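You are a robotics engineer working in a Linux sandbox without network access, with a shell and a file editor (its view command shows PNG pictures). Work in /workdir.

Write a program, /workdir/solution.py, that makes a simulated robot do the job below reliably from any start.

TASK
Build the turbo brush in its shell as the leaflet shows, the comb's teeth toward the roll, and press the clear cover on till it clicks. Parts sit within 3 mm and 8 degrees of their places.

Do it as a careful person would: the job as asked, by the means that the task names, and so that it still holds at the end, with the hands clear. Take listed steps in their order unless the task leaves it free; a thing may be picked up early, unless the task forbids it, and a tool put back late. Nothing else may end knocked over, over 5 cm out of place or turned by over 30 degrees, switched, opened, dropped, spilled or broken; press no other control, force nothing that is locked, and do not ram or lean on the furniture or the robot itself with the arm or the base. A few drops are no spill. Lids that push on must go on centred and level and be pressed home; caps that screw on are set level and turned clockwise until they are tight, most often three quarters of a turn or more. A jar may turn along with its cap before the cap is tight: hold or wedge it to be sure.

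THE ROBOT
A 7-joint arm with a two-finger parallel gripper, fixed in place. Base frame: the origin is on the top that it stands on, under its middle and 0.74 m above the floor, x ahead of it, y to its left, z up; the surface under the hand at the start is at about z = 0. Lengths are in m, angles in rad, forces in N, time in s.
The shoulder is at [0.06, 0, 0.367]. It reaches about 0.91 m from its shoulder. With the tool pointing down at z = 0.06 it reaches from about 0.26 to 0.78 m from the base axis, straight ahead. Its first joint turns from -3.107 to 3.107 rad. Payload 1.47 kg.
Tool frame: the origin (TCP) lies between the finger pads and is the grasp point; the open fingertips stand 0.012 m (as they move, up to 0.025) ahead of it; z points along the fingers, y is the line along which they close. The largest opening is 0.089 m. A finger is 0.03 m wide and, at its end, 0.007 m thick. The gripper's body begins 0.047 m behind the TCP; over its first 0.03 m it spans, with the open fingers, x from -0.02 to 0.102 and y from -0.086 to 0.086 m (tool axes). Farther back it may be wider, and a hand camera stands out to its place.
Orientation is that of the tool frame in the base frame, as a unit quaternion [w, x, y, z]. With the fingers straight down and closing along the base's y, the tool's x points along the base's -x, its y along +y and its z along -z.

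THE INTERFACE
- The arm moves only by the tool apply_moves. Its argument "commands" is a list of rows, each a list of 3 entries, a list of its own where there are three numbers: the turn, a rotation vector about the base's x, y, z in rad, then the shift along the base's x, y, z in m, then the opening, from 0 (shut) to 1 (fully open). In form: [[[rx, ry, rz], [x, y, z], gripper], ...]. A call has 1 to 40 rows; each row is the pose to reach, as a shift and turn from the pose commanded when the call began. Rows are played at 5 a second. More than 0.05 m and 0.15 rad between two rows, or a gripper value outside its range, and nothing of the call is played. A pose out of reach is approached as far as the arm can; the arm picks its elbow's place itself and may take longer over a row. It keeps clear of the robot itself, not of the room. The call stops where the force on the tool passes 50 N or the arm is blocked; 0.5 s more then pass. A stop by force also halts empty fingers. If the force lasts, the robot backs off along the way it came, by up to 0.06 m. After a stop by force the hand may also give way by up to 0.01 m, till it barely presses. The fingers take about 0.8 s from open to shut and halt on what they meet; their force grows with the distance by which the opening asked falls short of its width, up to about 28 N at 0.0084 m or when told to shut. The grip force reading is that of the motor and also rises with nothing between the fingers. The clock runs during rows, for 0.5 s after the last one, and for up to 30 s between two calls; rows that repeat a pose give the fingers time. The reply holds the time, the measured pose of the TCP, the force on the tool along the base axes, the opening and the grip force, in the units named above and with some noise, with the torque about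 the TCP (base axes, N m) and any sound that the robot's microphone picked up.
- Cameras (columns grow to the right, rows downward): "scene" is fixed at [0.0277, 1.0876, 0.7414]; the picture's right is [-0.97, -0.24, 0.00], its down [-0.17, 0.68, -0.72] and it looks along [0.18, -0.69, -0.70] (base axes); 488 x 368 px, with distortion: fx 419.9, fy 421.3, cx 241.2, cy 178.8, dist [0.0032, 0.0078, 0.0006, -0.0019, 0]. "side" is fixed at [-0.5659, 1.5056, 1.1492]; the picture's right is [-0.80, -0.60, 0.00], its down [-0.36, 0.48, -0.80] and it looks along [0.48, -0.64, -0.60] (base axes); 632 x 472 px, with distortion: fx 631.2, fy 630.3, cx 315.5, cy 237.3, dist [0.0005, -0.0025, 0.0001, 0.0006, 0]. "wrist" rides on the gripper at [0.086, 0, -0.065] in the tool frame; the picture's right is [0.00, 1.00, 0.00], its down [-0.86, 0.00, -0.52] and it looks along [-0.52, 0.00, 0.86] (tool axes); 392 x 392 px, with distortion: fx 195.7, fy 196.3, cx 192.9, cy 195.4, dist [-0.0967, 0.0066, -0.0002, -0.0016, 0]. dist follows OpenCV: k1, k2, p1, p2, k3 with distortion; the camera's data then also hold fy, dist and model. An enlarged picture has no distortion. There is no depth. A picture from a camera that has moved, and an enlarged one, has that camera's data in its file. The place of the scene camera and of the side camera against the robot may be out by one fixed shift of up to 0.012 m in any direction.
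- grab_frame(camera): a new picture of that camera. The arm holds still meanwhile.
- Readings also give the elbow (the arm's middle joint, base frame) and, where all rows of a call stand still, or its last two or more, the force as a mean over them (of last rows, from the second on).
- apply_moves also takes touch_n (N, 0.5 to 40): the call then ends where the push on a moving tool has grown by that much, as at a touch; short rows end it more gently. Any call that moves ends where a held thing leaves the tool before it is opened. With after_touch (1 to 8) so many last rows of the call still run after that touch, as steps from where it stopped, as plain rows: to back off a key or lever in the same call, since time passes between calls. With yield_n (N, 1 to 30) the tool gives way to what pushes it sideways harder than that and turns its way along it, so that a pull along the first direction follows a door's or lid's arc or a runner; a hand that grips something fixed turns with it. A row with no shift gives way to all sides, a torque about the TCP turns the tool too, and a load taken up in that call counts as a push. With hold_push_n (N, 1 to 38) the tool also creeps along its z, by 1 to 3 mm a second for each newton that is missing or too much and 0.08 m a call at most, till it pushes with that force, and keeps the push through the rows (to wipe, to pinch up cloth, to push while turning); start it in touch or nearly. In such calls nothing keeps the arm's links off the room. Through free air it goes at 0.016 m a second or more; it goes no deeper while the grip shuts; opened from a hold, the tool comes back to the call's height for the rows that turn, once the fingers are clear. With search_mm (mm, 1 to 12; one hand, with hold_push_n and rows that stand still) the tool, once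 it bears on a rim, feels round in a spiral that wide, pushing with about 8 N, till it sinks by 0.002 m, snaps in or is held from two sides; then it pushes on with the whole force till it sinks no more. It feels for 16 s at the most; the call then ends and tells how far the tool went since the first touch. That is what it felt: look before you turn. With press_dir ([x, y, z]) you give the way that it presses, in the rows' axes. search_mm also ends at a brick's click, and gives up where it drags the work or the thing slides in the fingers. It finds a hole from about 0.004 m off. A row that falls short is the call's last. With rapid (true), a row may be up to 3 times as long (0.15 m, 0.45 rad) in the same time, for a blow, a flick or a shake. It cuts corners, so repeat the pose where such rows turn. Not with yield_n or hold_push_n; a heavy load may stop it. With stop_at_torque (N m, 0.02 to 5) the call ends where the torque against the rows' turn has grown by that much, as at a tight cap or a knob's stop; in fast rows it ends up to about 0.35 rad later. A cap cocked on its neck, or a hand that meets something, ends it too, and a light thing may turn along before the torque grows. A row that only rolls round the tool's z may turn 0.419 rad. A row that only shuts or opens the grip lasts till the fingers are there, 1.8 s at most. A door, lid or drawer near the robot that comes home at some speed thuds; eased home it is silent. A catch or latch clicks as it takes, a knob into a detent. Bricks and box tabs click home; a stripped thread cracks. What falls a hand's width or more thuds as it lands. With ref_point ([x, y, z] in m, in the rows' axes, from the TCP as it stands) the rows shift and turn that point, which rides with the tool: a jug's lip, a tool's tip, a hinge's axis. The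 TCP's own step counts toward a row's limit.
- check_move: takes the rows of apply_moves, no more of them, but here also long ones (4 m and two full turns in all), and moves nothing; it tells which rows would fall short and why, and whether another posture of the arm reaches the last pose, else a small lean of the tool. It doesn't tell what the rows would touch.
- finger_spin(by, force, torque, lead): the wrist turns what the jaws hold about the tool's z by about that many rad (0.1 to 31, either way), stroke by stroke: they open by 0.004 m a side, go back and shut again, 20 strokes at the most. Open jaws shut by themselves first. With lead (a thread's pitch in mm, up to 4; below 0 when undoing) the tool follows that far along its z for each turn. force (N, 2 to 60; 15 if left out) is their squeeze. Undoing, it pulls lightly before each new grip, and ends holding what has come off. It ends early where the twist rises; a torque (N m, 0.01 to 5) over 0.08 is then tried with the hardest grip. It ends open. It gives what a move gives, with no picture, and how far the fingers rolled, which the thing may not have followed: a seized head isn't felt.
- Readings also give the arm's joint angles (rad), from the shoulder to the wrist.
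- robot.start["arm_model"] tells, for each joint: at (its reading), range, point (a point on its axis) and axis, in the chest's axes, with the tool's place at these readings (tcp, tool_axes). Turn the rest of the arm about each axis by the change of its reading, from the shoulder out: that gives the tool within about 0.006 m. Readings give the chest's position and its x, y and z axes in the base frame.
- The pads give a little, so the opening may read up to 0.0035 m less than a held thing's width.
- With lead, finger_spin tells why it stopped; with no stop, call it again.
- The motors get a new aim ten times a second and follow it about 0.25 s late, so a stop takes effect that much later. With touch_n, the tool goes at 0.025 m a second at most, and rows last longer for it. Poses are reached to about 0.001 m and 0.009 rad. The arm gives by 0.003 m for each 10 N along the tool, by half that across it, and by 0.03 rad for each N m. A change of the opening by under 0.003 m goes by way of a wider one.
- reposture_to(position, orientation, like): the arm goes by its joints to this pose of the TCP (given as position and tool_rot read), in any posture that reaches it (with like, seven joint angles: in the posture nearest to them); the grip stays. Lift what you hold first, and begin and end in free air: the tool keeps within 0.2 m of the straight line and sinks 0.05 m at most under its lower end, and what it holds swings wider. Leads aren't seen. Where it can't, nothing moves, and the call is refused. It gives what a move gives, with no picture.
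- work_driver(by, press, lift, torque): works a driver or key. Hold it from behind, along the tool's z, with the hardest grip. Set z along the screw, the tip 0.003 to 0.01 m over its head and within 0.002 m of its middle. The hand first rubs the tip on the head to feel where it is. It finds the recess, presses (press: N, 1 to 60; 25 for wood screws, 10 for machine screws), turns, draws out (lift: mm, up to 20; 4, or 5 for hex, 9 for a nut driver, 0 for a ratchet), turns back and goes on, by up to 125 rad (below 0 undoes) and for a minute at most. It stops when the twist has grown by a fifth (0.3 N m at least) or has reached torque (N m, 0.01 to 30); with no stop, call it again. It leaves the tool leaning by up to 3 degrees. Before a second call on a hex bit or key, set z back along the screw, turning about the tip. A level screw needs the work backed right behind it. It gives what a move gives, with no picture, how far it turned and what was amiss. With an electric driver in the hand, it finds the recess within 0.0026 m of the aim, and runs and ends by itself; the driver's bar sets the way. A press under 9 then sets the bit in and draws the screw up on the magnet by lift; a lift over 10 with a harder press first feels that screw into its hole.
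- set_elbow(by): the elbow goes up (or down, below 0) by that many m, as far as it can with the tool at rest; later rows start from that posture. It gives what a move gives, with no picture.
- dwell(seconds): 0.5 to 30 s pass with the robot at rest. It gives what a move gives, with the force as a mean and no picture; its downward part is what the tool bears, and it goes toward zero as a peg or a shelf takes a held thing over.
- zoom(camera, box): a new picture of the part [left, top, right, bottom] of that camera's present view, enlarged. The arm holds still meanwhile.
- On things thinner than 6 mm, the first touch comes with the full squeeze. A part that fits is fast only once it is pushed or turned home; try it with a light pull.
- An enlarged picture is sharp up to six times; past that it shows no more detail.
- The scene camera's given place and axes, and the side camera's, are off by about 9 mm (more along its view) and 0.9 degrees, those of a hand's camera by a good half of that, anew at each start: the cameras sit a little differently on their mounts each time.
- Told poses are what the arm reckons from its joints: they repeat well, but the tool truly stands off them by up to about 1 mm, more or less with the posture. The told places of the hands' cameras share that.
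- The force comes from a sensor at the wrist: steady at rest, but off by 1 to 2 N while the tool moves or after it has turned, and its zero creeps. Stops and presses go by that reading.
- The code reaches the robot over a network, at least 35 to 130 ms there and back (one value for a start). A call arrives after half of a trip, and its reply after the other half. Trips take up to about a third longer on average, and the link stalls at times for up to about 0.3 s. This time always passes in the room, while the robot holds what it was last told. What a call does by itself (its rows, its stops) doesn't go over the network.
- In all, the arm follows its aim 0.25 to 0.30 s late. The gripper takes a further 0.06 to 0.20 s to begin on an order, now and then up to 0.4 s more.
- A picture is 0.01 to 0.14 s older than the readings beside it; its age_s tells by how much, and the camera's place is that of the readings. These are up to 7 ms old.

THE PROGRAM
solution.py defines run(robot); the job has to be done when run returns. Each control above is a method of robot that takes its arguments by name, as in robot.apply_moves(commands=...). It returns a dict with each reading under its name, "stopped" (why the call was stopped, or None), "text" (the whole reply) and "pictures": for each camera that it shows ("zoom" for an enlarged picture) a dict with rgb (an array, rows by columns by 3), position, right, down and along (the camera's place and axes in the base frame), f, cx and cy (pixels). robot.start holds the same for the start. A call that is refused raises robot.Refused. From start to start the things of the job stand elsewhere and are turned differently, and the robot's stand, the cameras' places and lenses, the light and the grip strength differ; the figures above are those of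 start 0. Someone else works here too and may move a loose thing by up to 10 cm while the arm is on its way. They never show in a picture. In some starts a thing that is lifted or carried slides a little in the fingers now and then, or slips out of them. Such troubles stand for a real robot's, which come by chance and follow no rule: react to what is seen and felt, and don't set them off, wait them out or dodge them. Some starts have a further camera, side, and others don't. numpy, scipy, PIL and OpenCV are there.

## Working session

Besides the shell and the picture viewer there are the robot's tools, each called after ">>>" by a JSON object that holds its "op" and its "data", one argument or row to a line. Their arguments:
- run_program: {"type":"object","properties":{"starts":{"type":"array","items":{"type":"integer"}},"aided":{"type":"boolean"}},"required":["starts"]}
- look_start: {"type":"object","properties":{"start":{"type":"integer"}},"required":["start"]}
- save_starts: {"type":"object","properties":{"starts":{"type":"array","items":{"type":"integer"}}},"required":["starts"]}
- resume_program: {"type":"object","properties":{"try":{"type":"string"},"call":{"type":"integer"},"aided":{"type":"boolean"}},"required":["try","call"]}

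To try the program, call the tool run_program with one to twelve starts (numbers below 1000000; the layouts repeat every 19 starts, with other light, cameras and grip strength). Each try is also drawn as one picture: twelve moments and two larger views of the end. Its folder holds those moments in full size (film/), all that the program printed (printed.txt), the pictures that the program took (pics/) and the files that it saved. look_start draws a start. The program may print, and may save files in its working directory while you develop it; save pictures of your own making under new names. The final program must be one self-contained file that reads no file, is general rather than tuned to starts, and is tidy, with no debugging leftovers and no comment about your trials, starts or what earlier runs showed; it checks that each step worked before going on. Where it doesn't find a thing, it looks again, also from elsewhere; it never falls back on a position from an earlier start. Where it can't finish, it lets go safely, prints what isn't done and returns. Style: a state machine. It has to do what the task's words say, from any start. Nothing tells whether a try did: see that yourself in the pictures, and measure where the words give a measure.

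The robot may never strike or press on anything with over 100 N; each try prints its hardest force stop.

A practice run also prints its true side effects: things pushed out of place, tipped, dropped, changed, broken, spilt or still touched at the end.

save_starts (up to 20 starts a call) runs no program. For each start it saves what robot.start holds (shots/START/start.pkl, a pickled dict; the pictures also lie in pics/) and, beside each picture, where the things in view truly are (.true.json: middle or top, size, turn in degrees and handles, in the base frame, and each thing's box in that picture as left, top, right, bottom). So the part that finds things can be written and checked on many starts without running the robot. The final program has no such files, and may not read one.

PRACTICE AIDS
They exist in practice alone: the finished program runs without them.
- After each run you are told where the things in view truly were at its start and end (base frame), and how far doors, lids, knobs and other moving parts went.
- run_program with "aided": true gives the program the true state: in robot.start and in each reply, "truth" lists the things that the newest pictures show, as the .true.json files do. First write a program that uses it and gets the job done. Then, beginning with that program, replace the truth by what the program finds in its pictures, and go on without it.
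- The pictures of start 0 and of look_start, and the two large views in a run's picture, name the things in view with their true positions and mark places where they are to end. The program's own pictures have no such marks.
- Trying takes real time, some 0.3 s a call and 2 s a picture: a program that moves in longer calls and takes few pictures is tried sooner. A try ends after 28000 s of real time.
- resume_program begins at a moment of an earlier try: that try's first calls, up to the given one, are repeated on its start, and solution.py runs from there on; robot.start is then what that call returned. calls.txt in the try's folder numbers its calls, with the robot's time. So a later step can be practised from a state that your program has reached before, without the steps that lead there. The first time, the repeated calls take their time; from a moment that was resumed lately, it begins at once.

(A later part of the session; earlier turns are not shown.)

```bash
cd /workdir/dev; cat src/40_arm* src/50_plan*
```

```text
# ---------------------------------------------------------------------------------------------
# The arm
# ---------------------------------------------------------------------------------------------

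FULL_GAP = 89.0
POINTING_DOWN = turn('y', 180)


class Setback(Exception):
    """A step did not go as planned."""


class NoWay(Setback):
    """The robot refused a move, and nothing moved."""


class Arm:
    """Kinematics, moves and pictures."""

    def __init__(self, robot):
        self.robot = robot
        model, chest = robot.start['arm_model'], np.array(robot.start['chest position'])
        self.rest, self.axes = np.array(model['at']), unit(np.array(model['axis']))
        self.low, self.high = np.array(model['range']).T
        self.pivots = 1000 * (np.array(model['point']) + chest)
        self.rest_tool = shift(*1000 * (np.array(model['tcp']) + chest))
        self.rest_tool[:3, :3] = Rotation.from_matrix(np.array(model['tool_axes']).T).as_matrix()
        self.reading = robot.dwell(seconds=1.0)
        self.lens = robot.grab_frame(camera='wrist')['pictures']['wrist']
        self.mount = inverse(self.tool) @ told_camera(self.lens)
        self.optics = Optics()
        self.aim, self.opening, self.heard, self.barred = self.tool, FULL_GAP, '', []

    @property
    def tool(self):
        w, x, y, z = self.reading['tool_rot']
        pose = shift(*1000 * np.array(self.reading['position']))
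        pose[:3, :3] = Rotation.from_quat([x, y, z, w]).as_matrix()
        return pose

    @property
    def joints(self):
        return np.array(self.reading['joint angles'])

    @property
    def gap(self):
        return 1000 * self.reading['finger_gap']

    def forward(self, joints):
        """The tool's pose, and a point and the direction of each joint's axis."""
        turns = Rotation.from_rotvec(self.axes * (joints - self.rest)[:, None]).as_matrix()
        links = np.tile(np.eye(4), (7, 1, 1))
        links[:, :3, :3], links[:, :3, 3] = turns, self.pivots - np.einsum('nij,nj->ni', turns, self.pivots)
        links = np.array(list(itertools.accumulate(links, np.matmul)))
        pivots = np.einsum('nij,nj->ni', links[:, :3, :3], self.pivots) + links[:, :3, 3]
        return links[-1] @ self.rest_tool, pivots, np.einsum('nij,nj->ni', links[:, :3, :3], self.axes)

    def forearm(self, joints):
        """Points along the middle of the forearm."""
        return np.linspace(*self.forward(joints)[1][[3, 5]], 6)

    def slack(self, joints):
        """How far the joints are from their limits, in rad."""
        return min((joints - self.low).min(), (self.high - joints).min())

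    def solve(self, pose, seed=None):
        """Joint angles that reach the pose with room to spare, or None."""
        wrist = carry(pose, (0, 0, -270)) - self.pivots[1]
        if np.linalg.norm(wrist) > 725 or any(np.abs((pose - other) * (60, 60, 60, 1)).max() < 8 for other in self.barred):
            return None
        if seed is not None:
            return self._converge(pose, seed, seed[2])
        bearing = np.arctan2(wrist[1], wrist[0])
        side, found = np.copysign(1, (turn('z', -np.degrees(bearing)) @ pose)[1, 2]), []
        for shoulder, roll, pitch in (0.3, 0, 0.9), (0.3, 1.3, 0.9), (1.0, -1.3, -1.0), (0.3, 2.6, 0.9):
            guess = np.array([bearing, shoulder, 0, 2.0, side * roll, pitch, 0])
            spin = self.forward(guess)[0][:3, :3].T @ pose[:3, :3]
            guess[6] = np.arctan2(spin[1, 0] - spin[0, 1], spin[0, 0] + spin[1, 1])
            joints = self._converge(pose, guess, 0.0, wrap=True)
            if joints is not None and abs(joints[2]) < 0.5 and joints[1] < 1.7:
                found.append(joints)
                if abs(joints[6]) < 2.8 or abs(joints[4]) < 0.8:
                    break
        return max(found, key=self.slack, default=None)

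    def _converge(self, pose, joints, swivel, wrap=False):
        joints, last = joints.copy(), np.inf
        for count in range(40):
            tool, pivots, axes = self.forward(joints)
            miss = np.r_[pose[:3, 3] - tool[:3, 3], 300 * Rotation.from_matrix(pose[:3, :3] @ tool[:3, :3].T).as_rotvec()]
            size = np.linalg.norm(miss)
            if size < 0.5:
                return joints
            if count > 6 and size > 0.97 * last:
                return None
            last = size
            rates = np.vstack([np.cross(axes, tool[:3, 3] - pivots).T, 300 * axes.T, [0, 0, 6, 0, 0, 0, 0]])
            step = np.linalg.solve(rates.T @ rates + (2 + size) * np.eye(7), rates.T @ np.r_[miss, 6 * (swivel - joints[2])])
            joints += step * min(1, 0.5 / np.abs(step).max())
            if wrap and count < 6:
                joints[6] = (joints[6] + np.pi) % (2 * np.pi) - np.pi
            joints = np.clip(joints, self.low + 0.04, self.high - 0.04)
        return None

    def _note(self, reading):
        self.reading = reading
        self.heard += ' '.join(line for line in reading['text'].splitlines() if line.startswith('heard'))

    def swing(self, pose, joints):
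        """A long move by the joints, through free air."""
        x, y, z, w = Rotation.from_matrix(pose[:3, :3]).as_quat().tolist()
        try:
            self._note(self.robot.reposture_to(position=(pose[:3, 3] / 1000).tolist(), orientation=[w, x, y, z], like=joints.tolist()))
        except self.robot.Refused as refusal:
            raise NoWay(f'the arm cannot get there ({refusal})') from None
        self.aim = pose
        if self.reading['stopped'] or np.linalg.norm(self.tool[:3, 3] - pose[:3, 3]) > 5:
            self.aim = self.tool
            raise Setback('the arm was stopped on its way')

    def _row(self, pose, opening):
        spin = Rotation.from_matrix(pose[:3, :3] @ self.aim[:3, :3].T).as_rotvec()
        return [spin.tolist(), ((pose[:3, 3] - self.aim[:3, 3]) / 1000).tolist(), opening / FULL_GAP]

    def reaches(self, pose):
        """Asks the robot whether it can take the pose, and bars it from all plans if not."""
        refused = 'no clear posture' in self.robot.check_move(commands=[self._row(pose, self.opening)])['text']
        self.barred += [pose] * refused
        return not refused

    def _rows(self, poses, pace):
        """Rows that lead along straight lines through the poses, at pace mm a row."""
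        rows, last = [], self.aim
        for pose in poses:
            step = untwist(inverse(last) @ pose)
            count = int(np.ceil(max(np.linalg.norm(step[:3]) / pace, np.linalg.norm(step[3:]) / min(0.12, pace / 60), 1e-3)))
            rows += [self._row(last @ twist(part * step), self.opening) for part in np.arange(1, count + 1) / count]
            last = pose
        return rows

    def move(self, *poses, pace=20.0, **guards):
        """Moves along straight lines; tells whether something stopped the move."""
        rows = self._rows(poses, pace)
        while len(rows) > 39:
            pace *= 1.3
            rows = self._rows(poses, pace)
        self._note(self.robot.apply_moves(commands=rows + rows[-1:], **guards))
        stopped = bool(self.reading['stopped'])
        self.aim = poses[-1].copy()
        if stopped or guards.get('hold_push_n') or np.linalg.norm(self.tool[:3, 3] - self.aim[:3, 3]) > 4:
            self.aim[:3, 3] = self.tool[:3, 3]
        if np.linalg.norm(untwist(inverse(self.aim) @ self.tool)[3:]) > 0.02:
            self.aim = self.tool
        return stopped

    def glide(self, pose, pace=10.0, force=5.0, short=3.0):
        """A straight move that should meet nothing, and may end only so many mm short."""
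        self.move(pose, pace=pace, touch_n=force)
        if np.linalg.norm(self.tool[:3, 3] - pose[:3, 3]) > short:
            raise Setback(f'the hand fell short ({self.reading["stopped"] or "out of reach"})')

    def push(self, force, **search):
        """Presses straight down with that force."""
        self.move(*[self.aim] * 10, hold_push_n=force, press_dir=[0, 0, -1], **search)

    def set_gap(self, opening):
        self.opening = float(np.clip(opening, 0, FULL_GAP))
        self._note(self.robot.apply_moves(commands=[[[0, 0, 0], [0, 0, 0], self.opening / FULL_GAP]] * 2))

    def wait(self):
        self._note(self.robot.dwell(seconds=0.5))

    def pixels(self, points):
        """Where the hand camera's plain picture shows the points."""
        local = carry(inverse(self.tool @ self.mount @ self.optics.error), points)
        flat = np.clip(local[:, :2] / np.maximum(local[:, 2:], 1), -1.3, 1.3)
        square = (flat ** 2).sum(1, keepdims=True)
        flat = flat * (1 + self.lens['dist'][0] * square + self.lens['dist'][1] * square ** 2)
        return flat * [self.lens['f'], self.lens['fy']] + [self.lens['cx'], self.lens['cy']]

    def _zoom(self, middle, side):
        size = self.lens['rgb'].shape[0]
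        side = int(np.clip(side, size / 6, size))
        left, top = (int(corner) for corner in np.clip(np.array(middle) - side / 2, 0, size - side))
        return self.robot.zoom(camera='wrist', box=[left, top, left + side, top + side])['pictures']['zoom']

    def _view(self, picture):
        hand = Body(hand_model(round(self.gap)), np.eye(4), held=True)
        return View(picture, self.optics, told_camera(picture) @ inverse(self.mount), hand)

    def picture_of(self, points, margin=1.1):
        """An enlarged picture of the hand camera that just holds the points."""
        self.wait()
        pixels = np.clip(self.pixels(points), 0, self.lens['rgb'].shape[0])
        return self._view(self._zoom((pixels.min(0) + pixels.max(0)) / 2, margin * np.ptp(pixels, axis=0).max()))

    def panorama(self):
        """All that the hand camera sees beyond the fingers, in more detail than one picture holds."""
        self.wait()
        size = self.lens['rgb'].shape[0]
        return self._view(stitch([self._zoom((u * size, v * size), 0.358 * size) for v in (0.179, 0.472) for u in (0.179, 0.5, 0.821)]))


# ---------------------------------------------------------------------------------------------
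# The parts, and the ways to grip and move them
# ---------------------------------------------------------------------------------------------

CARRY_HEIGHT = 85.0
STEEPEST_LEAN = 64.0

Stance = collections.namedtuple('Stance', 'cost place tool opening empty loaded')
Stance.__doc__ = "How the hand stands at a part: both poses, the opening, and the ways in with an empty and a loaded hand."
Way = collections.namedtuple('Way', 'hover joints near')
Way.__doc__ = "The tool's pose and the joint angles at carrying height, and the pose from which the last stretch begins."
Move = collections.namedtuple('Move', 'cost grip pick site')


class Grip:
    """The tool's pose in a part's frame, the part's width there, and how poor a hold that is.

    For a shallow grip the fingers feel some mm further for the ground. One that is set on askew
    becomes another grip as the fingers shut. A rough one only serves to lift the part out of a
    tight place: it is not known how the part will sit in it."""

    def __init__(self, pose, width, cost=0.0, feel=0.0, becomes=None, rough=False):
        self.pose, self.width, self.cost, self.feel, self.shut, self.rough = pose, width, cost, feel, becomes or self, rough

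    def fits(self, gap):
        return (1.5 if self.rough else 0.88 * self.shut.width - 1.5) < gap < self.width + 1.5


def grips(frame, width, depths, leans=range(-50, 51, 10), cost=0.0, asides=(0, 6, -6, 11, -11, 13.5, -13.5), feel=0.0):
    """Grips that come down the frame's z and close along its y. The fingertips go one of the depths past its origin, best the first."""
    return [Grip(frame @ turn('y', 180 + lean) @ turn('z', flip) @ shift(aside, 0, depth - finger_reach(width)), width,
                 cost + (aside / 13) ** 2 + 1.5 * abs(1 - depth / depths[0]), feel)
            for lean, flip, aside, depth in itertools.product(leans, (0, 180), asides, depths)]


def askew(grip, angle, depth):
    """The grip turned about the edge of a plate that reaches depth between the fingers."""
    edge = shift(z=finger_reach(grip.width) - depth)
    width = grip.width / np.cos(np.radians(angle)) + depth * np.tan(np.radians(abs(angle)))
    tool = grip.pose @ edge @ turn('x', angle) @ shift(0, np.sign(angle) * (width - grip.width) / 2) @ inverse(edge)
    return Grip(tool, width, grip.cost + 1 + (angle / 20) ** 2, becomes=grip)


def comb_grips():
    """By a long edge, straight or askew; or, if it lies flat, across its height."""
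    found = [grip for x in (0, -18, 18, -32, 32) for grip in grips(shift(x, 0, 26.7), 3, (4, 5, 2.5), cost=abs(x) / 25)]
    for x in (0, -18, 18):
        straight = grips(shift(x, 0, 26.7), 3, (4, 2.5), range(-20, 21, 10), abs(x) / 25, [0])
        found += [askew(grip, side * angle, 6) for grip in straight for side in (1, -1) for angle in (10, 20, 28, 36)]
    for x, face, tilt in itertools.product((0, -15, 15, -28, 28), (90, -90), (0, 15, -15)):
        frame = shift(x, 0, 15) @ turn('x', face + tilt) @ shift(z=1.5 - 15 * np.sin(np.radians(abs(tilt))))
        for leans, asides in ([0], [0]), ((15, -15, 30, -30), (13.5, -13.5)):
            found += grips(frame, 30.2, (4, 2.3, 1.2), leans, 2 + abs(x) / 25 + abs(tilt) / 30, asides, feel=2.0)
    return found


def rough_grips(body):
    """Grips from any side on which the pads meet the body about squarely."""
    found, cloud = [], carry(body.pose, thinned(body.model.cloud, 600))
    leans = [np.eye(4)] + [turn('z', side) @ turn('y', lean) @ turn('z', -side) for lean in (20, 40) for side in range(0, 360, 45)]
    for lean, yaw in itertools.product(leans, range(0, 360, 15)):
        axes = lean @ turn('z', yaw) @ POINTING_DOWN
        points = cloud @ axes[:3, :3]
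        for aside, depth in itertools.product((0, -0.5, 0.5, -0.9, 0.9), (2.2, 4, 7, 12, 19, 27)):
            x = points[:, 0].mean() + aside * (np.ptp(points[:, 0]) / 2 + 5)
            slab = points[np.abs(points[:, 0] - x) < 15.5]
            tip = slab[:, 2].min(initial=np.inf) + depth
            between, well_in = slab[slab[:, 2] < tip], slab[slab[:, 2] < tip - 1.2]
            if len(well_in) < 8 or not np.ptp(between[:, 1]) - 0.7 < np.ptp(well_in[:, 1]) < 70:
                continue
            low, high = between[:, 1].min(), between[:, 1].max()
            across = between[between[:, 1] > high - 1].mean(0) - between[between[:, 1] < low + 1].mean(0)
            skew = np.hypot(across[0], across[2]) / max(across[1], 1)
            if skew < 0.6:
                tool = axes @ shift(x, (low + high) / 2, tip - finger_reach(high - low))
                found.append(Grip(inverse(body.pose) @ tool, high - low, 4 * skew + 2 * aside ** 2 + 12 / depth, 1.5, rough=True))
    return found


def on_table(model, pose):
    """The pose, moved so that the model touches the table with its middle over the origin."""
    x, y, _ = carry(pose, model.centre)
    return shift(-x, -y, -carry(pose, model.corners)[:, 2].min()) @ pose


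class Part:
    """A part of the brush and, once it has been seen, its body.

    seat is its pose in the shell's frame; it is let go as much as release above it. rests are the
    ways in which it may lie about; the first few, as many as steady, will do to put it down."""

    def __init__(self, name, model, seat, rests, steady, holds, release=0.0):
        self.name, self.model, self.seat, self.rests, self.release = name, model, seat, rests, release
        self.stable = [on_table(model, rest) for rest in rests[:steady]]
        self.grips = holds
        self.body, self.seated = None, False


def make_parts():
    """The parts in the leaflet's order."""
    def tilts(*angles):
        return [turn('y', angle) for angle in angles]

    across, around, flat, round_ = turn('z', 90), range(-180, 180, 15), (5, 7, 4, 2.5), (7, 10, 5, 4, 2.5)
    block = [grip for closing, width, cost in ((across, 8, 0.0), (np.eye(4), 16, 0.3)) for height in (21.5, 17, 10, 4)
             for grip in grips(shift(z=height) @ closing, width, flat, around, cost)]
    block_rests = tilts(0, 90) + [turn('x', 90), turn('x', 180)]
    return [
        Part('first bearing block', BLOCK, shift(-67.3, -46, 13), block_rests, 3, block),
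        Part('second bearing block', BLOCK, shift(67.3, -46, 13), block_rests, 3, block),
        Part('comb', COMB, shift(0, -69, 13), [np.eye(4), turn('x', 90), turn('x', -75)], 0, comb_grips()),
        Part('brush roll', ROLL, shift(0, -46, 28), tilts(0), 1,
             [grip for x in (0, -25, 30) for grip in grips(shift(x), 32, round_, cost=abs(x) / 25)], release=7.5),
        Part('gear', GEAR, shift(-56.25, -16, 35.7), tilts(0, 30, 56, 90), 1,
             grips(shift(z=14) @ across, 8, flat, [0]) + grips(np.eye(4), 37.6, round_, cost=1.0)),
        Part('turbine', TURBINE, shift(-16.35, 11, 35.7), tilts(0, -17, 60, -60), 1, grips(shift(16.3), 42.9, round_)),
        Part('hose neck', NECK, shift(0, 72.6, 35.5) @ across, tilts(2.8, 90, -90), 1,
             grips(np.eye(4), 35, round_) + grips(shift(z=13) @ across, 66, flat, [0], cost=1.5)),
        Part('cover', COVER, shift(0, -14, 21), tilts(0), 1,
             grips(shift(0, -4, 52) @ across, 13.6, flat) + grips(shift(0, -3.4, 52), 41, flat, cost=1.0))]


def is_clear(points, bodies, margin):
    return all(body.distance(points).min() > margin for body in bodies)


def hand_points(tool, gap):
    hand = hand_model(round(gap))
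    return carry(tool, np.vstack([hand.corners, thinned(hand.cloud, 300)]))


def lean_cost(cosines):
    """What it costs to lean the tool so far from straight down."""
    leans = np.degrees(np.arccos(np.clip(cosines, -1, 1)))
    return np.where(leans < STEEPEST_LEAN, (leans / 40) ** 2, np.inf)


class Site:
    """A pose of a part among the other things, where the hand may take it or leave it. landmark is the body that it rests in."""

    def __init__(self, arm, part, pose, small, large, landmark=None):
        self.arm, self.part, self.pose, self.large, self.landmark = arm, part, pose, large, landmark
        middle = carry(pose, part.model.centre)
        self.beside = [body for body in small if body.distance(middle[None])[0] < part.model.radius + 30]
        cloud = np.vstack([carry(body.pose, body.model.cloud) for body in small])
        away = np.linalg.norm(cloud - middle, axis=1) - part.model.radius
        self.cloud = np.vstack([cloud[away < 30], cloud[(away >= 30) & (away < 200)][::7]])
        self.own = thinned(part.model.cloud, 1000)
        self.places = pose @ part.model.alike
        self.downs = -self.places[:, 2, :3]
        self.stances, self.out_of_reach = {}, set()

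    def least_costs(self, holds):
        return lean_cost((np.array([grip.pose[:3, 2] for grip in holds]) @ self.downs.T).max(1))

    def clearance(self, tool, gap):
        """How near the hand comes to the table and the small things, up to 5 mm."""
        hand = hand_model(round(gap))
        corners = carry(tool, hand.corners)
        least = min([5.0, corners[:, 2].min()] + [body.distance(corners[hand.corners[:, 2] > 0]).min() for body in self.beside])
        if least < -3:
            return least
        near = carry(inverse(tool), self.cloud[self.cloud @ tool[:3, 2] < tool[:3, 3] @ tool[:3, 2] + finger_reach(gap) + 5])
        back = np.maximum(-near[:, 2], 0)
        near = near[(np.abs(near[:, 1]) < gap / 2 + 20 + back) & (np.abs(near[:, 0]) < np.where(back < 40, 21, 110))]
        return hand.distance(near).min(initial=least)

    def stance(self, grip, margin=0.4):
        """The best stance for this grip that clears everything by the margin, or None."""
        if (grip, margin) not in self.stances:
            costs, best = lean_cost(self.downs @ grip.pose[:3, 2]), None
            for index in np.argsort(costs):
                bound = best.cost - 0.05 if best else np.inf
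                if costs[index] < bound:
                    best = self._try(grip, self.places[index], costs[index], bound, margin) or best
            self.stances[grip, margin] = best
        return self.stances[grip, margin]

    def _try(self, grip, place, cost, bound, margin):
        tool = place @ grip.pose
        posture = (np.round(tool[:3, :3], 2) + 0).tobytes(), (np.round(tool[:3, 3] / 20) + 0).tobytes()
        if posture in self.out_of_reach:
            return None
        shut = self.clearance(tool, grip.width)
        if shut < margin or margin > 0 and hand_model(round(grip.width + 2)).distance(carry(inverse(grip.pose), self.own)).min() < 0:
            return None
        rooms = {play: min(shut, self.clearance(tool, grip.width + 2 * play)) for play in (5.5, 3.5, 2)}
        play = max(rooms, key=lambda play: min(play, 1.5 * (rooms[play] - margin) + 0.6) + play / 100)
        opening = grip.width + 2 * play
        room = min(rooms[play], *(self.clearance(shift(z=up) @ tool, grip.width) for up in (6, 14)),
                   self.clearance(tool @ shift(z=-12), opening))
        cost += 0.5 * max(0, 3 - room) + 0.1 * (5.5 - play)
        if room < margin or cost >= bound or not is_clear(hand_points(tool, opening), self.large, 5 + 2 * margin):
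            return None
        joints = self.arm.solve(tool)
        if joints is None or not is_clear(self.arm.forearm(joints), self.large, 45):
            self.out_of_reach.add(posture)
            return None
        load = carry(inverse(grip.shut.pose), thinned(self.own, 150))
        empty = self._way(tool @ shift(z=-30), joints, opening, load[:0], margin)
        loaded = empty and self._way(shift(z=25) @ tool, joints, grip.width, load, margin)
        if not loaded:
            return None
        cost += 2 * max(0, 0.35 - min(self.arm.slack(angles) for angles in (joints, empty.joints, loaded.joints)))
        cost += 0.15 * max(0, 25 - min(self.large[0].distance(hand_points(pose, opening)).min() for pose in (tool, loaded.hover)))
        return Stance(cost, place, tool, opening, empty, loaded) if cost < bound else None

    def _way(self, near, joints, gap, load, margin):
        """A free way from carrying height to a pose near the part: straight down, or else along the fingers."""
        points = np.vstack([hand_points(np.eye(4), gap), load])
        rise = max(CARRY_HEIGHT - carry(near, points)[:, 2].min(), 15)
        for back in np.array([0, 0, 1.0]), near[:3, 2] / near[2, 2]:
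            poses = [shift(*part * rise * back) @ near for part in (0, 0.2, 0.5, 1)]
            if all(is_clear(carry(pose, points), self.large, 5 + 2 * margin) and self.clearance(pose, gap) > margin
                   and (not len(load) or pose is poses[0] or is_clear(carry(pose, load), self.beside, margin)) for pose in poses):
                there = self.arm.solve(poses[-1], joints)
                if there is not None:
                    return Way(poses[-1], there, near)
        return None


def best_move(start, end, holds, bound=np.inf, shunned=()):
    """A cheap way under bound to take a part from one site to another in one of these grips, or None."""
    best, at_end = None, np.array([grip.cost for grip in holds]) + end.least_costs([grip.shut for grip in holds])
    least = at_end + start.least_costs(holds)
    for index in np.argsort(least):
        grip = holds[index]
        if least[index] >= bound:
            break
        pick = start.stance(grip)
        if pick and pick.cost + at_end[index] < bound and not any(
                np.abs(untwist(inverse(tool) @ pick.tool) / (12, 12, 2, 0.1, 0.1, 0.1)).max() < 1 for tool in shunned):
            place = end.stance(grip.shut)
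            if place and grip.cost + pick.cost + place.cost < bound:
                best = Move(grip.cost + pick.cost + place.cost, grip, pick, end)
                bound = 0.9 * best.cost - 0.1
    return best


def route(start, goal, stops, most_stops, bound=np.inf, shunned=()):
    """The first move of a cheap way to the goal, and what the whole way costs. At a stop the grip is changed."""
    move = best_move(start, goal, start.part.grips, bound, shunned)
    cost = move.cost if move else bound
    for stop in stops if most_stops and not (move and cost < 7) else ():
        first = stop is not start and best_move(start, stop, start.part.grips, 0.85 * cost - 1, shunned)
        if first:
            onward, rest = route(stop, goal, stops, most_stops - 1, 0.85 * cost - 1 - first.cost)
            if onward:
                move, cost = first, first.cost + 1 + rest
    return move, cost


def move_into_the_open(start, stops, shunned):
    """A move in any grip to the first of the stops that can be reached."""
    holds = start.part.grips + rough_grips(start.part.body)
    return next(filter(None, (best_move(start, stop, holds, shunned=shunned) for stop in stops)), None)
```

```bash
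cd /workdir/dev; cat src/60_scene*; 
```

```text
# ---------------------------------------------------------------------------------------------
# The table: what stands on it, where to look from, and how to get there
# ---------------------------------------------------------------------------------------------

TRAVEL_HEIGHT = 70.0
SIGHT = 20.0  # the hand camera sees past the fingers at this angle to them
CONVINCING = 0.45


class Scene:
    def __init__(self, arm):
        self.arm, self.parts = arm, make_parts()
        self.large = [Body(STAND, np.eye(4))]
        self.shell, self.boards, self.panoramas = None, [], []

    def small(self, but=None):
        """The bodies that lie on the table."""
        bodies = [self.shell, *self.boards] + [part.body for part in self.parts if part is not but]
        return [body for body in bodies if body and not body.held]

    def others(self, but=None):
        return self.small(but) + self.large[:1]

    def site(self, part, pose, landmark=None):
        return Site(self.arm, part, pose, self.small(part), self.large, landmark)

    def seat(self, part):
        return self.shell.pose @ part.seat

    def is_on_shell(self, body):
        return bool(np.all(np.abs(carry(inverse(self.shell.pose), body.middle)[:2]) < 95))

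    def outline_of_hand(self):
        """Points of the hand and of what it holds, in the tool frame."""
        loads = [part.body.corners for part in self.parts if part.body and part.body.held]
        return np.vstack([hand_points(np.eye(4), self.arm.gap), *loads])

    def travel(self, pose, joints):
        """Swings the arm to the pose, well over the table and wide of the large things."""
        for share in (0, 0.06, 0.13, 0.25, 0.5, 1):
            ends = [self.arm.joints, joints]
            tucked = [angles + share * ([angles[0], -0.2, 0, 2.0, angles[4], 1.0 * np.sign(angles[5]), angles[6]] - angles)
                      for angles in ends]
            stages = [ends[0], *tucked[:2 * bool(share)], ends[1]]
            if self._is_free(np.vstack([self._steps(*leg) for leg in zip(stages, stages[1:])])):
                with contextlib.suppress(NoWay):
                    for stop in [stop for leg in zip(stages, stages[1:]) for stop in self._stops(*leg)][:-1]:
                        self.arm.swing(self.arm.forward(stop)[0], stop)
                    self.arm.swing(pose, joints)
                    return
        self.arm.barred.append(pose)
        raise NoWay('there is no free way for the arm')

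    @staticmethod
    def _steps(start, end):
        return np.linspace(start, end, int(np.abs(end - start).max() / 0.06) + 3)

    def _is_free(self, path):
        outline = self.outline_of_hand()
        points = np.array([carry(self.arm.forward(joints)[0], outline) for joints in path])
        forearm = np.array([self.arm.forearm(joints) for joints in path])
        heights = points[..., 2].min(1) - TRAVEL_HEIGHT
        rooms = [body.distance(cloud.reshape(-1, 3)).reshape(len(path), -1).min(1) - margin
                 for body in self.large for cloud, margin in ((points, 20), (forearm, 60))]
        return all(room.min() > min(0, room[0] - 1, room[-1] - 1) for room in [heights, *rooms])

    def _stops(self, start, end):
        """Cuts a swing into pieces that stay near their straight lines, as the robot demands."""
        track = np.array([self.arm.forward(joints)[0][:3, 3] for joints in self._steps(start, end)])
        bulge = np.linalg.norm(track - np.linspace(track[0], track[-1], len(track)), axis=1).max()
        if bulge < 140 and track[:, 2].min() > track[[0, -1], 2].min() - 30:
            return [end]
        return self._stops(start, (start + end) / 2) + self._stops((start + end) / 2, end)

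    def view_pose(self, target, distance, yaw, slant):
        """The tool's pose from which the camera looks at the target, slant degrees off straight down."""
        pose = turn('z', yaw) @ turn('y', SIGHT - slant) @ POINTING_DOWN
        pose[:3, 3] = target - carry(pose, self.arm.mount[:3, 3] + carry(turn('y', -SIGHT), (0, 0, distance)))
        return pose

    def look_at(self, target, distance, used, slant=25, yaws=range(0, 360, 30)):
        """Takes the camera to where it sees the target, if it can from another side than those used, and notes that side."""
        options = []
        for yaw, steeper, farther in itertools.product(yaws, (0, 17), (0, 70)):
            pose = self.view_pose(target, distance + farther, yaw, slant + steeper)
            eye, hand = carry(pose, self.arm.mount[:3, 3]), hand_points(pose, self.arm.gap)
            sameness = sum(max(0, 100 - abs((yaw - other + 180) % 360 - 180)) for other in used)
            if hand[:, 2].min() > CARRY_HEIGHT and is_clear(hand, self.large, 25) and is_clear(np.linspace(eye, target, 30), self.large, 0):
                options.append((sameness / 15 + steeper / 10 + farther / 40, yaw, pose))
        reachable = []
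        for cost, yaw, pose in sorted(options, key=lambda option: option[0]):
            joints = self.arm.solve(pose) if len(reachable) < 8 else None
            if joints is not None and is_clear(self.arm.forearm(joints), self.large, 60):
                effort = 0.4 * np.abs(joints - self.arm.joints).max() + 5 * max(0, 0.3 - self.arm.slack(joints))
                reachable.append((cost + effort, yaw, pose, joints))
        for _, yaw, pose, joints in sorted(reachable, key=lambda option: option[0]):
            with contextlib.suppress(NoWay):
                self.travel(pose, joints)
                used.append(yaw)
                return True
        return False

    def pictures_of(self, points, distances, used):
        """Pictures of the points, from a new side at each of the distances."""
        middle = (points.min(0) + points.max(0)) / 2
        return [self.arm.picture_of(points) for distance in distances if self.look_at(middle, distance, used)]

    def register(self, views):
        """Corrects the places of the pictures by what they show of the shell."""
        for view in views:
            back = inverse(drift_of(self.shell, view, self.others()))
            view.told, view.tool = back @ view.told, back @ view.tool

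    def find_large_things(self):
        """The leaflet leans behind the shell, before the wall."""
        guesses = [Body(LEAFLET, self.shell.pose @ shift(x, y)) for x in range(-80, 81, 4) for y in range(304, 337, 4)]
        leaflet = max(guesses, key=lambda guess: edge_support(guess, self.panoramas))
        refine([leaflet], self.panoramas, [], 8, ON_LEVEL)
        self.large[1:] = [leaflet, Body(ROOM, self.shell.pose)]

    def find_small_things(self):
        """Searches the panoramas for the parts that aren't in place yet, and for the boards that they come on."""
        loose = [part for part in self.parts if not part.seated]
        self.boards = []
        for part in loose:
            part.body = None
        for part in sorted(loose, key=lambda part: ['green', 'orange', 'red', 'purple', 'grey', 'brass'].index(part.model.main_colour)):
            hiding = self.large[:2] + [other.body for other in self.parts if other.body]
            body, score = search(part.model, part.rests, self.panoramas, self.shell.middle, 520, hiding + [self.shell], hiding)
            part.body = body if score > 0.25 else None
        first, second = self.parts[:2]
        if first in loose and second in loose and second.body and (not first.body or self.is_on_shell(second.body)):
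            first.body, second.body = second.body, first.body
        for model in COMB_BOARD, AXLE_BOARD:
            known = self.large[:2] + self.small()
            body, score = search(model, [np.eye(4)], self.panoramas, self.shell.middle, 520, known, known, level=True)
            self.boards += [body] * (score > 0.35)

    def bare_spot(self, part):
        """A pose on the table, well inside its edges, where there is room for the part and the arm reaches it well."""
        spots = carry(self.shell.pose, box(range(-450, 451, 10), range(-270, 221, 10), [0]))
        bare, seen = np.zeros(len(spots)), np.full(len(spots), 0.2)
        for view in self.panoramas:
            visible = view.sees(spots, self.large[:1])
            bare += visible * sample(view.colours['table'], view.project(spots[None])[0])[0] / 255
            seen += visible
        was_taken = KDTree(np.vstack([spots[bare / seen < 0.35], self.shell.middle])).query(spots)[0]
        room = np.min([was_taken] + [body.distance(spots + (0, 0, 5)) for body in self.small(part) + self.large[1:]], axis=0)
        room -= 0.8 * part.model.radius
        inside = np.all(np.abs(carry(inverse(self.shell.pose), spots)[:, :2]) < (390, 215), axis=1)
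        awkward = np.abs(np.linalg.norm(spots[:, :2] - self.arm.pivots[1, :2], axis=1) - 530)
        best = spots[np.argmax(np.minimum(room, 70) / 20 - 10 * (room < 10) + 5 * inside - (awkward / 130) ** 2)]
        return shift(*best) @ turn('z', np.degrees(np.arctan2(*(best - self.arm.pivots[1])[1::-1])))

    def table_sites(self, part, rests):
        spot = self.bare_spot(part)
        return [self.site(part, spot @ turn('z', yaw) @ rest) for rest in rests for yaw in (45, 135, 225, 315)]

    def stops(self, part):
        """Sites where the part can wait for another grip. The comb waits flat on the holders of its board, where its edges are free."""
        if part.model is COMB:
            return [self.site(part, board.pose @ shift(z=23.5) @ turn('x', face) @ shift(z=-15), board)
                    for board in self.boards if board.model is COMB_BOARD for face in (90, -90)]
        return self.table_sites(part, part.stable)

    def dumps(self, part, pose):
        """Sites in the open for a part that stays about as it is in that pose."""
        return self.table_sites(part, [on_table(part.model, pose), *part.stable])
```

```bash
cd /workdir/dev; cat src/70_job*
```

```text
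# ---------------------------------------------------------------------------------------------
# The job
# ---------------------------------------------------------------------------------------------

State = enum.Enum('State', 'FIND_SHELL CALIBRATE SURVEY LOOK PLAN PICK CARRY SET_DOWN PRESS LET_GO REVIEW RECOVER PARK DONE')
MOST_SETBACKS = 30
MOST_PICKS = 14
PRESSES = (15, 25, 35)
NUDGES = ((0, 0), (0.5, 0), (-0.5, 0), (0, 0.6), (0, -0.6), (1, 0), (-1, 0), (0, 1.2), (0, -1.2), (1.6, 0), (-1.6, 0))


class Job:
    """The state machine. Each state is a method that gives the next state, or raises a Setback."""

    def __init__(self, robot):
        self.arm = Arm(robot)
        self.scene = Scene(self.arm)
        self.cover = self.scene.parts[-1]
        self.shell_views, self.sides_used, self.shunned, self.nudges = [], [], [], []
        self.move = self.stance = None
        self.to_seat, self.reviewed, self.press_again = False, True, False
        self.setbacks, self.tries, self.presses, self.picks = 0, 0, 0, collections.Counter()

    @property
    def part(self):
        """The part whose turn it is."""
        return next((part for part in self.scene.parts if not part.seated), None)

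    def run(self):
        state = State.FIND_SHELL
        while state is not State.DONE:
            try:
                state = getattr(self, state.name.lower())()
            except Setback as setback:
                print(f'{state.name}: {setback}')
                self.setbacks += 1
                state = State.RECOVER if self.setbacks < MOST_SETBACKS + 8 else State.DONE
        missing = [part.name for part in self.scene.parts if not part.seated]
        print('Not in place: ' + ', '.join(missing) if missing else 'The brush is built and its cover is on.')

    def find_shell(self):
        arm, scene = self.arm, self.scene
        ahead = np.degrees(np.arctan2(arm.tool[1, 3], arm.tool[0, 3]))
        arm.move(shift(z=max(0, 370 - arm.tool[2, 3])) @ arm.tool)
        for bearing in sorted(range(-80, 81, 40), key=lambda bearing: abs(bearing - ahead)):
            target = carry(turn('z', bearing), (450, 0, 0))
            if scene.look_at(target, 480, [], slant=20, yaws=(bearing - 25, bearing + 25)):
                views = [arm.panorama()]
                arm.optics.table = table_colour(views)
                shell, _ = search(SHELL_ON_BOARD, [np.eye(4)], views, target, 450, scene.large[:1], scene.large[:1], level=True)
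                if shell and likeness(settle(Body(shell.model, shell.pose), views, scene.large[:1], reach=8), views, scene.large[:1]) > 0.53:
                    scene.shell, self.shell_views = shell, views
                    scene.large[1:] = [Body(LEAFLET, shell.pose @ shift(x, 315)) for x in (-60, 60)] + [Body(ROOM, shell.pose)]
                    return State.CALIBRATE
        raise Setback('the shell is not to be seen')

    def calibrate(self):
        """Fits the shell's place and the hand camera's true place together, in pictures from near and far."""
        scene, shell = self.scene, self.scene.shell
        close = scene.pictures_of(shell.corners, (330, 230, 330, 230, 230), [])
        self.fit_camera(close, (20, 8, 3))
        if len(close) < 3 or edge_support(shell, close) < 0.5:
            scene.shell, self.arm.optics.error = None, np.eye(4)
            raise Setback('the pictures of the shell do not agree')
        self.take_panoramas()
        self.fit_camera(scene.panoramas, (8, 3))
        scene.find_large_things()
        scene.find_small_things()
        return State.LOOK

    def fit_camera(self, views, reaches):
        self.shell_views += views
        for reach in reaches:
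            refine([self.scene.shell], self.shell_views, self.scene.large[:1], reach, (8, 8, 0.02, 0.02, 0.02, 2), (4, 4, 10, 1, 1, 1))

    def take_panoramas(self):
        """Pictures along the table, each time from other places."""
        scene = self.scene
        scene.panoramas, across = [], 20 - 130 * np.sin(len(self.sides_used) / 2)
        for x in (-240, -80, 80, 240):
            used = self.sides_used[-1:] + self.sides_used[-4:-3]
            if scene.look_at(carry(scene.shell.pose, (x, across, 0)), 450, used, slant=10):
                scene.panoramas.append(self.arm.panorama())
            self.sides_used += used[-1:]
        if len(scene.panoramas) < 2:
            raise Setback('the table cannot be seen')
        self.arm.optics.table = table_colour(scene.panoramas)

    def survey(self):
        self.take_panoramas()
        self.scene.find_small_things()
        return State.LOOK

    def look(self):
        """Finds the part's exact pose in close pictures from two sides, or from four if those leave doubt."""
        scene, part = self.scene, self.part
        if not part.body:
            raise Setback(f'the {part.name} is not to be seen')
        if not self.reviewed and not scene.is_on_shell(part.body):
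            return State.REVIEW
        body, part.body = part.body, None
        views, used, others = [], [], scene.others()
        for distances in (220, 220), (250, 250):
            more = scene.pictures_of(np.vstack([body.corners, body.middle + box(*[(-24, 24)] * 3)]), distances, used)
            if scene.is_on_shell(body):
                scene.register(more)
            views += more
            body = locate(body, part.rests, views, others)
            if likeness(body, views, others) > 0.6:
                break
        if likeness(body, views, others) < CONVINCING:
            raise Setback(f'the {part.name} is not where it was')
        part.body = Body(part.model, shift(z=max(0, -body.corners[:, 2].min())) @ body.pose)
        beside = [other for other in scene.site(part, body.pose).beside if other is not scene.shell]
        refine(beside, views, [body, scene.shell], 2.5, (1, 1, 0.3, 0.2, 0.2, 1))
        if not self.is_in_place(part) or part is self.cover and 'snap' not in self.arm.heard and self.presses < len(PRESSES):
            return State.PLAN
        part.seated, self.shunned = True, []
        if self.part is self.cover:
            self.reviewed, self.arm.heard = False, ''
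        return State.LOOK if self.part else State.PARK

    def is_in_place(self, part, tolerance=2.2):
        distance, angle = part.model.apart(part.body.pose, self.scene.seat(part))
        return distance < tolerance and angle < 5

    def plan(self):
        scene, part = self.scene, self.part
        self.picks[part.name] += 1
        if self.picks[part.name] > MOST_PICKS:
            return State.PARK
        self.press_again = part is self.cover and self.is_in_place(part, 4.5) and self.presses < len(PRESSES)
        for _ in range(12):
            move = self.choose_move()
            if not move:
                break
            ends = move.pick, move.site.stance(move.grip.shut)
            if all(self.arm.reaches(pose) for stance in ends for pose in (stance.tool, stance.loaded.hover, stance.empty.hover)):
                self.move, self.to_seat, self.tries = move, move.site.landmark is scene.shell, 0
                return State.PICK
        raise Setback(f'there is no way to grip the {part.name}')

    def choose_move(self):
        """Toward the part's seat if there is a way, else out into the open; if it can be, not in a grip that has failed."""
        scene, part = self.scene, self.part
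        start, stops = scene.site(part, part.body.pose), scene.stops(part)
        goal = scene.site(part, shift(z=part.release) @ scene.seat(part), scene.shell)
        for shunned in (self.shunned, [])[:1 + bool(self.shunned)]:
            move = (route(start, goal, stops, 1, shunned=shunned)[0] or route(start, goal, stops, 2, shunned=shunned)[0]
                    or move_into_the_open(start, scene.dumps(part, start.pose), shunned))
            if move:
                return move
        return None

    def pick(self):
        arm, scene, part, stance, grip = self.arm, self.scene, self.part, self.move.pick, self.move.grip
        body, others = part.body, scene.others(part)
        on_body = inverse(body.pose) @ stance.tool
        arm.set_gap(stance.opening)
        self.shunned.append(stance.tool)
        scene.travel(stance.empty.hover, stance.empty.joints)
        arm.glide(stance.empty.near)
        view = arm.picture_of(body.corners, 1.5)
        refine([body], [view], others, 1.5, (0.4, 0.4, 0.3, 0.5, 0.5, 0.5))
        if edge_support(body, [view], others) < 0.5:
            refine([body], [view], others, 4.0, (0.8, 0.8, 0.4, 0.5, 0.5, 0.5))
        if edge_support(body, [view], others) < 0.4:
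            raise Setback(f'the {part.name} is no longer where it was')
        target = arm.tool @ inverse(view.tool) @ body.pose @ on_body
        arm.glide(target, pace=5, short=1.8)
        if grip.feel:
            arm.move(target @ shift(z=grip.feel), pace=0.5, touch_n=2)
        arm.set_gap(0)
        if not grip.fits(arm.gap):
            arm.set_gap(max(stance.opening, arm.gap + 4))
            raise Setback(f'the fingers did not close on the {part.name} as they should')
        across, _, along = carry(inverse(arm.tool), target[:3, 3])
        part.body = Body(part.model, shift(across, 0, along) @ inverse(grip.shut.pose), held=True)
        if self.press_again:
            self.stance = stance
            return State.PRESS
        arm.glide(shift(z=25) @ target, pace=5, force=12)
        self.check_hold()
        self.shunned.pop()
        arm.glide(stance.loaded.hover, force=12)
        return State.CARRY

    def check_hold(self):
        if self.arm.gap < 1:
            raise Setback(f'the {self.part.name} has slipped out')

    def look_in_hand(self):
        """Finds how the part sits between the fingers now: it may have slid or turned along them."""
        arm, part, others = self.arm, self.part, self.scene.others()
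        view = arm.picture_of(carry(arm.tool, part.body.corners), 1.3)
        self.check_hold()
        before, best = part.body.pose, 0.0
        for slide, angle in [(0, 0), (2.5, 0), (5, 0)] + [(0, side * angle) for angle in (5, 11, 18, 27, 38) for side in (-1, 1)]:
            if best < 0.5 or abs(angle) < 10 and part.model is not COMB:
                trial = Body(part.model, shift(z=slide) @ PADS @ turn('y', angle) @ inverse(PADS) @ before, held=True)
                refine([trial], [view], others, 2.5, IN_HAND)
                score = edge_support(trial, [view], others)
                if score > max(best + 0.05, 0.35):
                    part.body, best = trial, score
        if not best and self.to_seat:
            raise Setback(f'the {part.name} sits strangely in the fingers')
        return view

    def stance_for_load(self, site):
        """The stance at the site for the part as it is held now, or None."""
        grip = Grip(inverse(self.part.body.pose), min(self.move.grip.shut.width, self.arm.gap + 0.5))
        return site.stance(grip, 0) or site.stance(grip, -0.8) or site.stance(grip, -2)

    def carry(self):
        self.look_in_hand()
        self.stance = self.stance_for_load(self.move.site)
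        if not self.stance:
            raise Setback(f'the {self.part.name} cannot be set down there as it is held')
        self.scene.travel(self.stance.loaded.hover, self.stance.loaded.joints)
        self.check_hold()
        self.arm.glide(shift(z=22) @ self.stance.tool)
        self.nudges = list(NUDGES)
        return State.SET_DOWN

    def set_down(self):
        """Lowers the part by what one picture shows of it and of its place. Where it catches, it is tried a little aside."""
        arm, part, place, landmark = self.arm, self.part, self.stance.place, self.move.site.landmark
        view = self.look_in_hand()
        drift = arm.tool @ inverse(view.tool) @ drift_of(landmark, view, [part.body] + self.scene.small()) if landmark else np.eye(4)
        nudge = shift(*place[:3, 0] * self.nudges[0][0] + np.cross((0, 0, 1), place[:3, 0]) * self.nudges.pop(0)[1])
        goal = nudge @ drift @ part.model.nearest_alike(place, arm.tool @ part.body.pose) @ inverse(part.body.pose)
        if not self.to_seat:
            arm.move(shift(z=16) @ goal, shift(z=-8) @ goal, pace=2, touch_n=2.5)
            self.check_hold()
            return State.LET_GO
        if part.model is COMB:
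            goal = self.feel_for_holder(goal)
        else:
            arm.glide(shift(z=19) @ goal, pace=3)
        arm.move(shift(z=0 if part.release else -2) @ goal, pace=2, touch_n=3)
        self.check_hold()
        if part is self.cover and arm.tool[2, 3] - goal[2, 3] < 4:
            return State.PRESS
        if arm.tool[2, 3] - goal[2, 3] < 2:
            self.look_in_hand()
            distance, angle = part.model.apart(arm.tool @ part.body.pose, drift @ place)
            if distance < 2 and angle < 4:
                return State.LET_GO
        if not self.nudges:
            self.tries += 1
            raise Setback(f'the {part.name} does not go in')
        arm.move(shift(z=22 + goal[2, 3] - arm.tool[2, 3]) @ arm.aim, pace=4)
        return State.SET_DOWN

    def feel_for_holder(self, goal):
        """The camera sees the held comb only edge-on. So one end dips into its holder and feels for the wall; that corrects the goal."""
        arm, held = self.arm, self.part.body.pose
        side = np.sign(held[0, 0])
        corner = goal @ held @ shift(49.8 * side)

        def dipped(outward, up, angle=6):
            return corner @ shift(side * outward, 0, up) @ turn('y', side * angle) @ inverse(corner) @ goal

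        arm.glide(dipped(-2.5, 19), pace=3)
        if not arm.move(dipped(-2.5, 7), pace=2, touch_n=3) and arm.move(dipped(3.5, 7), pace=0.7, touch_n=2):
            outward = side * corner[:3, 0] @ (arm.tool - dipped(0, 7))[:3, 3]
            goal = dipped(outward, 0, 0)
            arm.move(shift(z=6) @ goal, pace=1, touch_n=3)
        return goal

    def press(self):
        self.arm.push(PRESSES[self.presses % len(PRESSES)])
        self.presses += 1
        return State.LET_GO

    def let_go(self):
        arm, part, stance = self.arm, self.part, self.stance
        correction, lies = arm.tool @ inverse(stance.tool), arm.tool @ part.body.pose
        arm.set_gap(max(stance.opening, arm.gap + 3.5))
        part.body = Body(part.model, shift(z=-part.release) @ stance.place if self.to_seat else lies)
        arm.move(correction @ stance.empty.near, pace=5)
        arm.move(stance.empty.hover)
        return State.LOOK

    def review(self):
        """Makes sure that the parts in the shell still sit in their places: after a mishap, and before the cover goes on."""
        scene, seated = self.scene, [part for part in self.scene.parts if part.seated]
        views = scene.pictures_of(carry(scene.shell.pose, SHELL.corners), (230, 230, 230) if seated else (), [])
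        scene.register(views)
        for part in seated:
            refine([part.body], views, scene.others(part), 2.5, (1, 1, 1, 3, 3, 3))
            part.seated = self.is_in_place(part) and likeness(part.body, views, scene.others(part)) > 0.35
        self.reviewed = True
        return State.LOOK

    def recover(self):
        """Backs off. A held part gets two more tries and is then put aside; a lost one is searched for."""
        arm, scene, part = self.arm, self.scene, self.part
        if not scene.shell:
            return State.FIND_SHELL if self.setbacks < 3 else State.PARK
        if part and part.body and part.body.held:
            self.reviewed = False
            arm.wait()
            part.body = part.body if arm.gap > 1 else None
        holding = part and part.body and part.body.held
        self.back_off(along_fingers=not holding)
        if not holding:
            if not part or self.setbacks >= MOST_SETBACKS:
                return State.PARK
            return State.LOOK if part.body else State.SURVEY
        self.tries += 1
        if self.tries <= 2 and self.setbacks < MOST_SETBACKS:
            return State.CARRY
        site = next(filter(self.stance_for_load, scene.dumps(part, arm.tool @ part.body.pose)), None)
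        if site and self.tries <= 5:
            self.move, self.to_seat = self.move._replace(site=site), False
            return State.CARRY
        arm.move(shift(z=-arm.tool[2, 3]) @ arm.tool, pace=5, touch_n=3)
        arm.set_gap(arm.gap + 10)
        part.body = None
        return State.RECOVER

    def back_off(self, along_fingers):
        arm = self.arm
        if along_fingers and carry(arm.tool, self.scene.outline_of_hand())[:, 2].min() < TRAVEL_HEIGHT:
            arm.move(arm.tool @ shift(z=-30), pace=5, touch_n=15)
        rise = CARRY_HEIGHT - carry(arm.tool, self.scene.outline_of_hand())[:, 2].min()
        if rise > 0:
            arm.move(shift(z=rise) @ arm.tool, pace=5, touch_n=15)

    def park(self):
        self.back_off(along_fingers=True)
        self.arm.move(self.arm.tool @ shift(z=-60), touch_n=15)
        return State.DONE


def run(robot):
    Job(robot).run()
```

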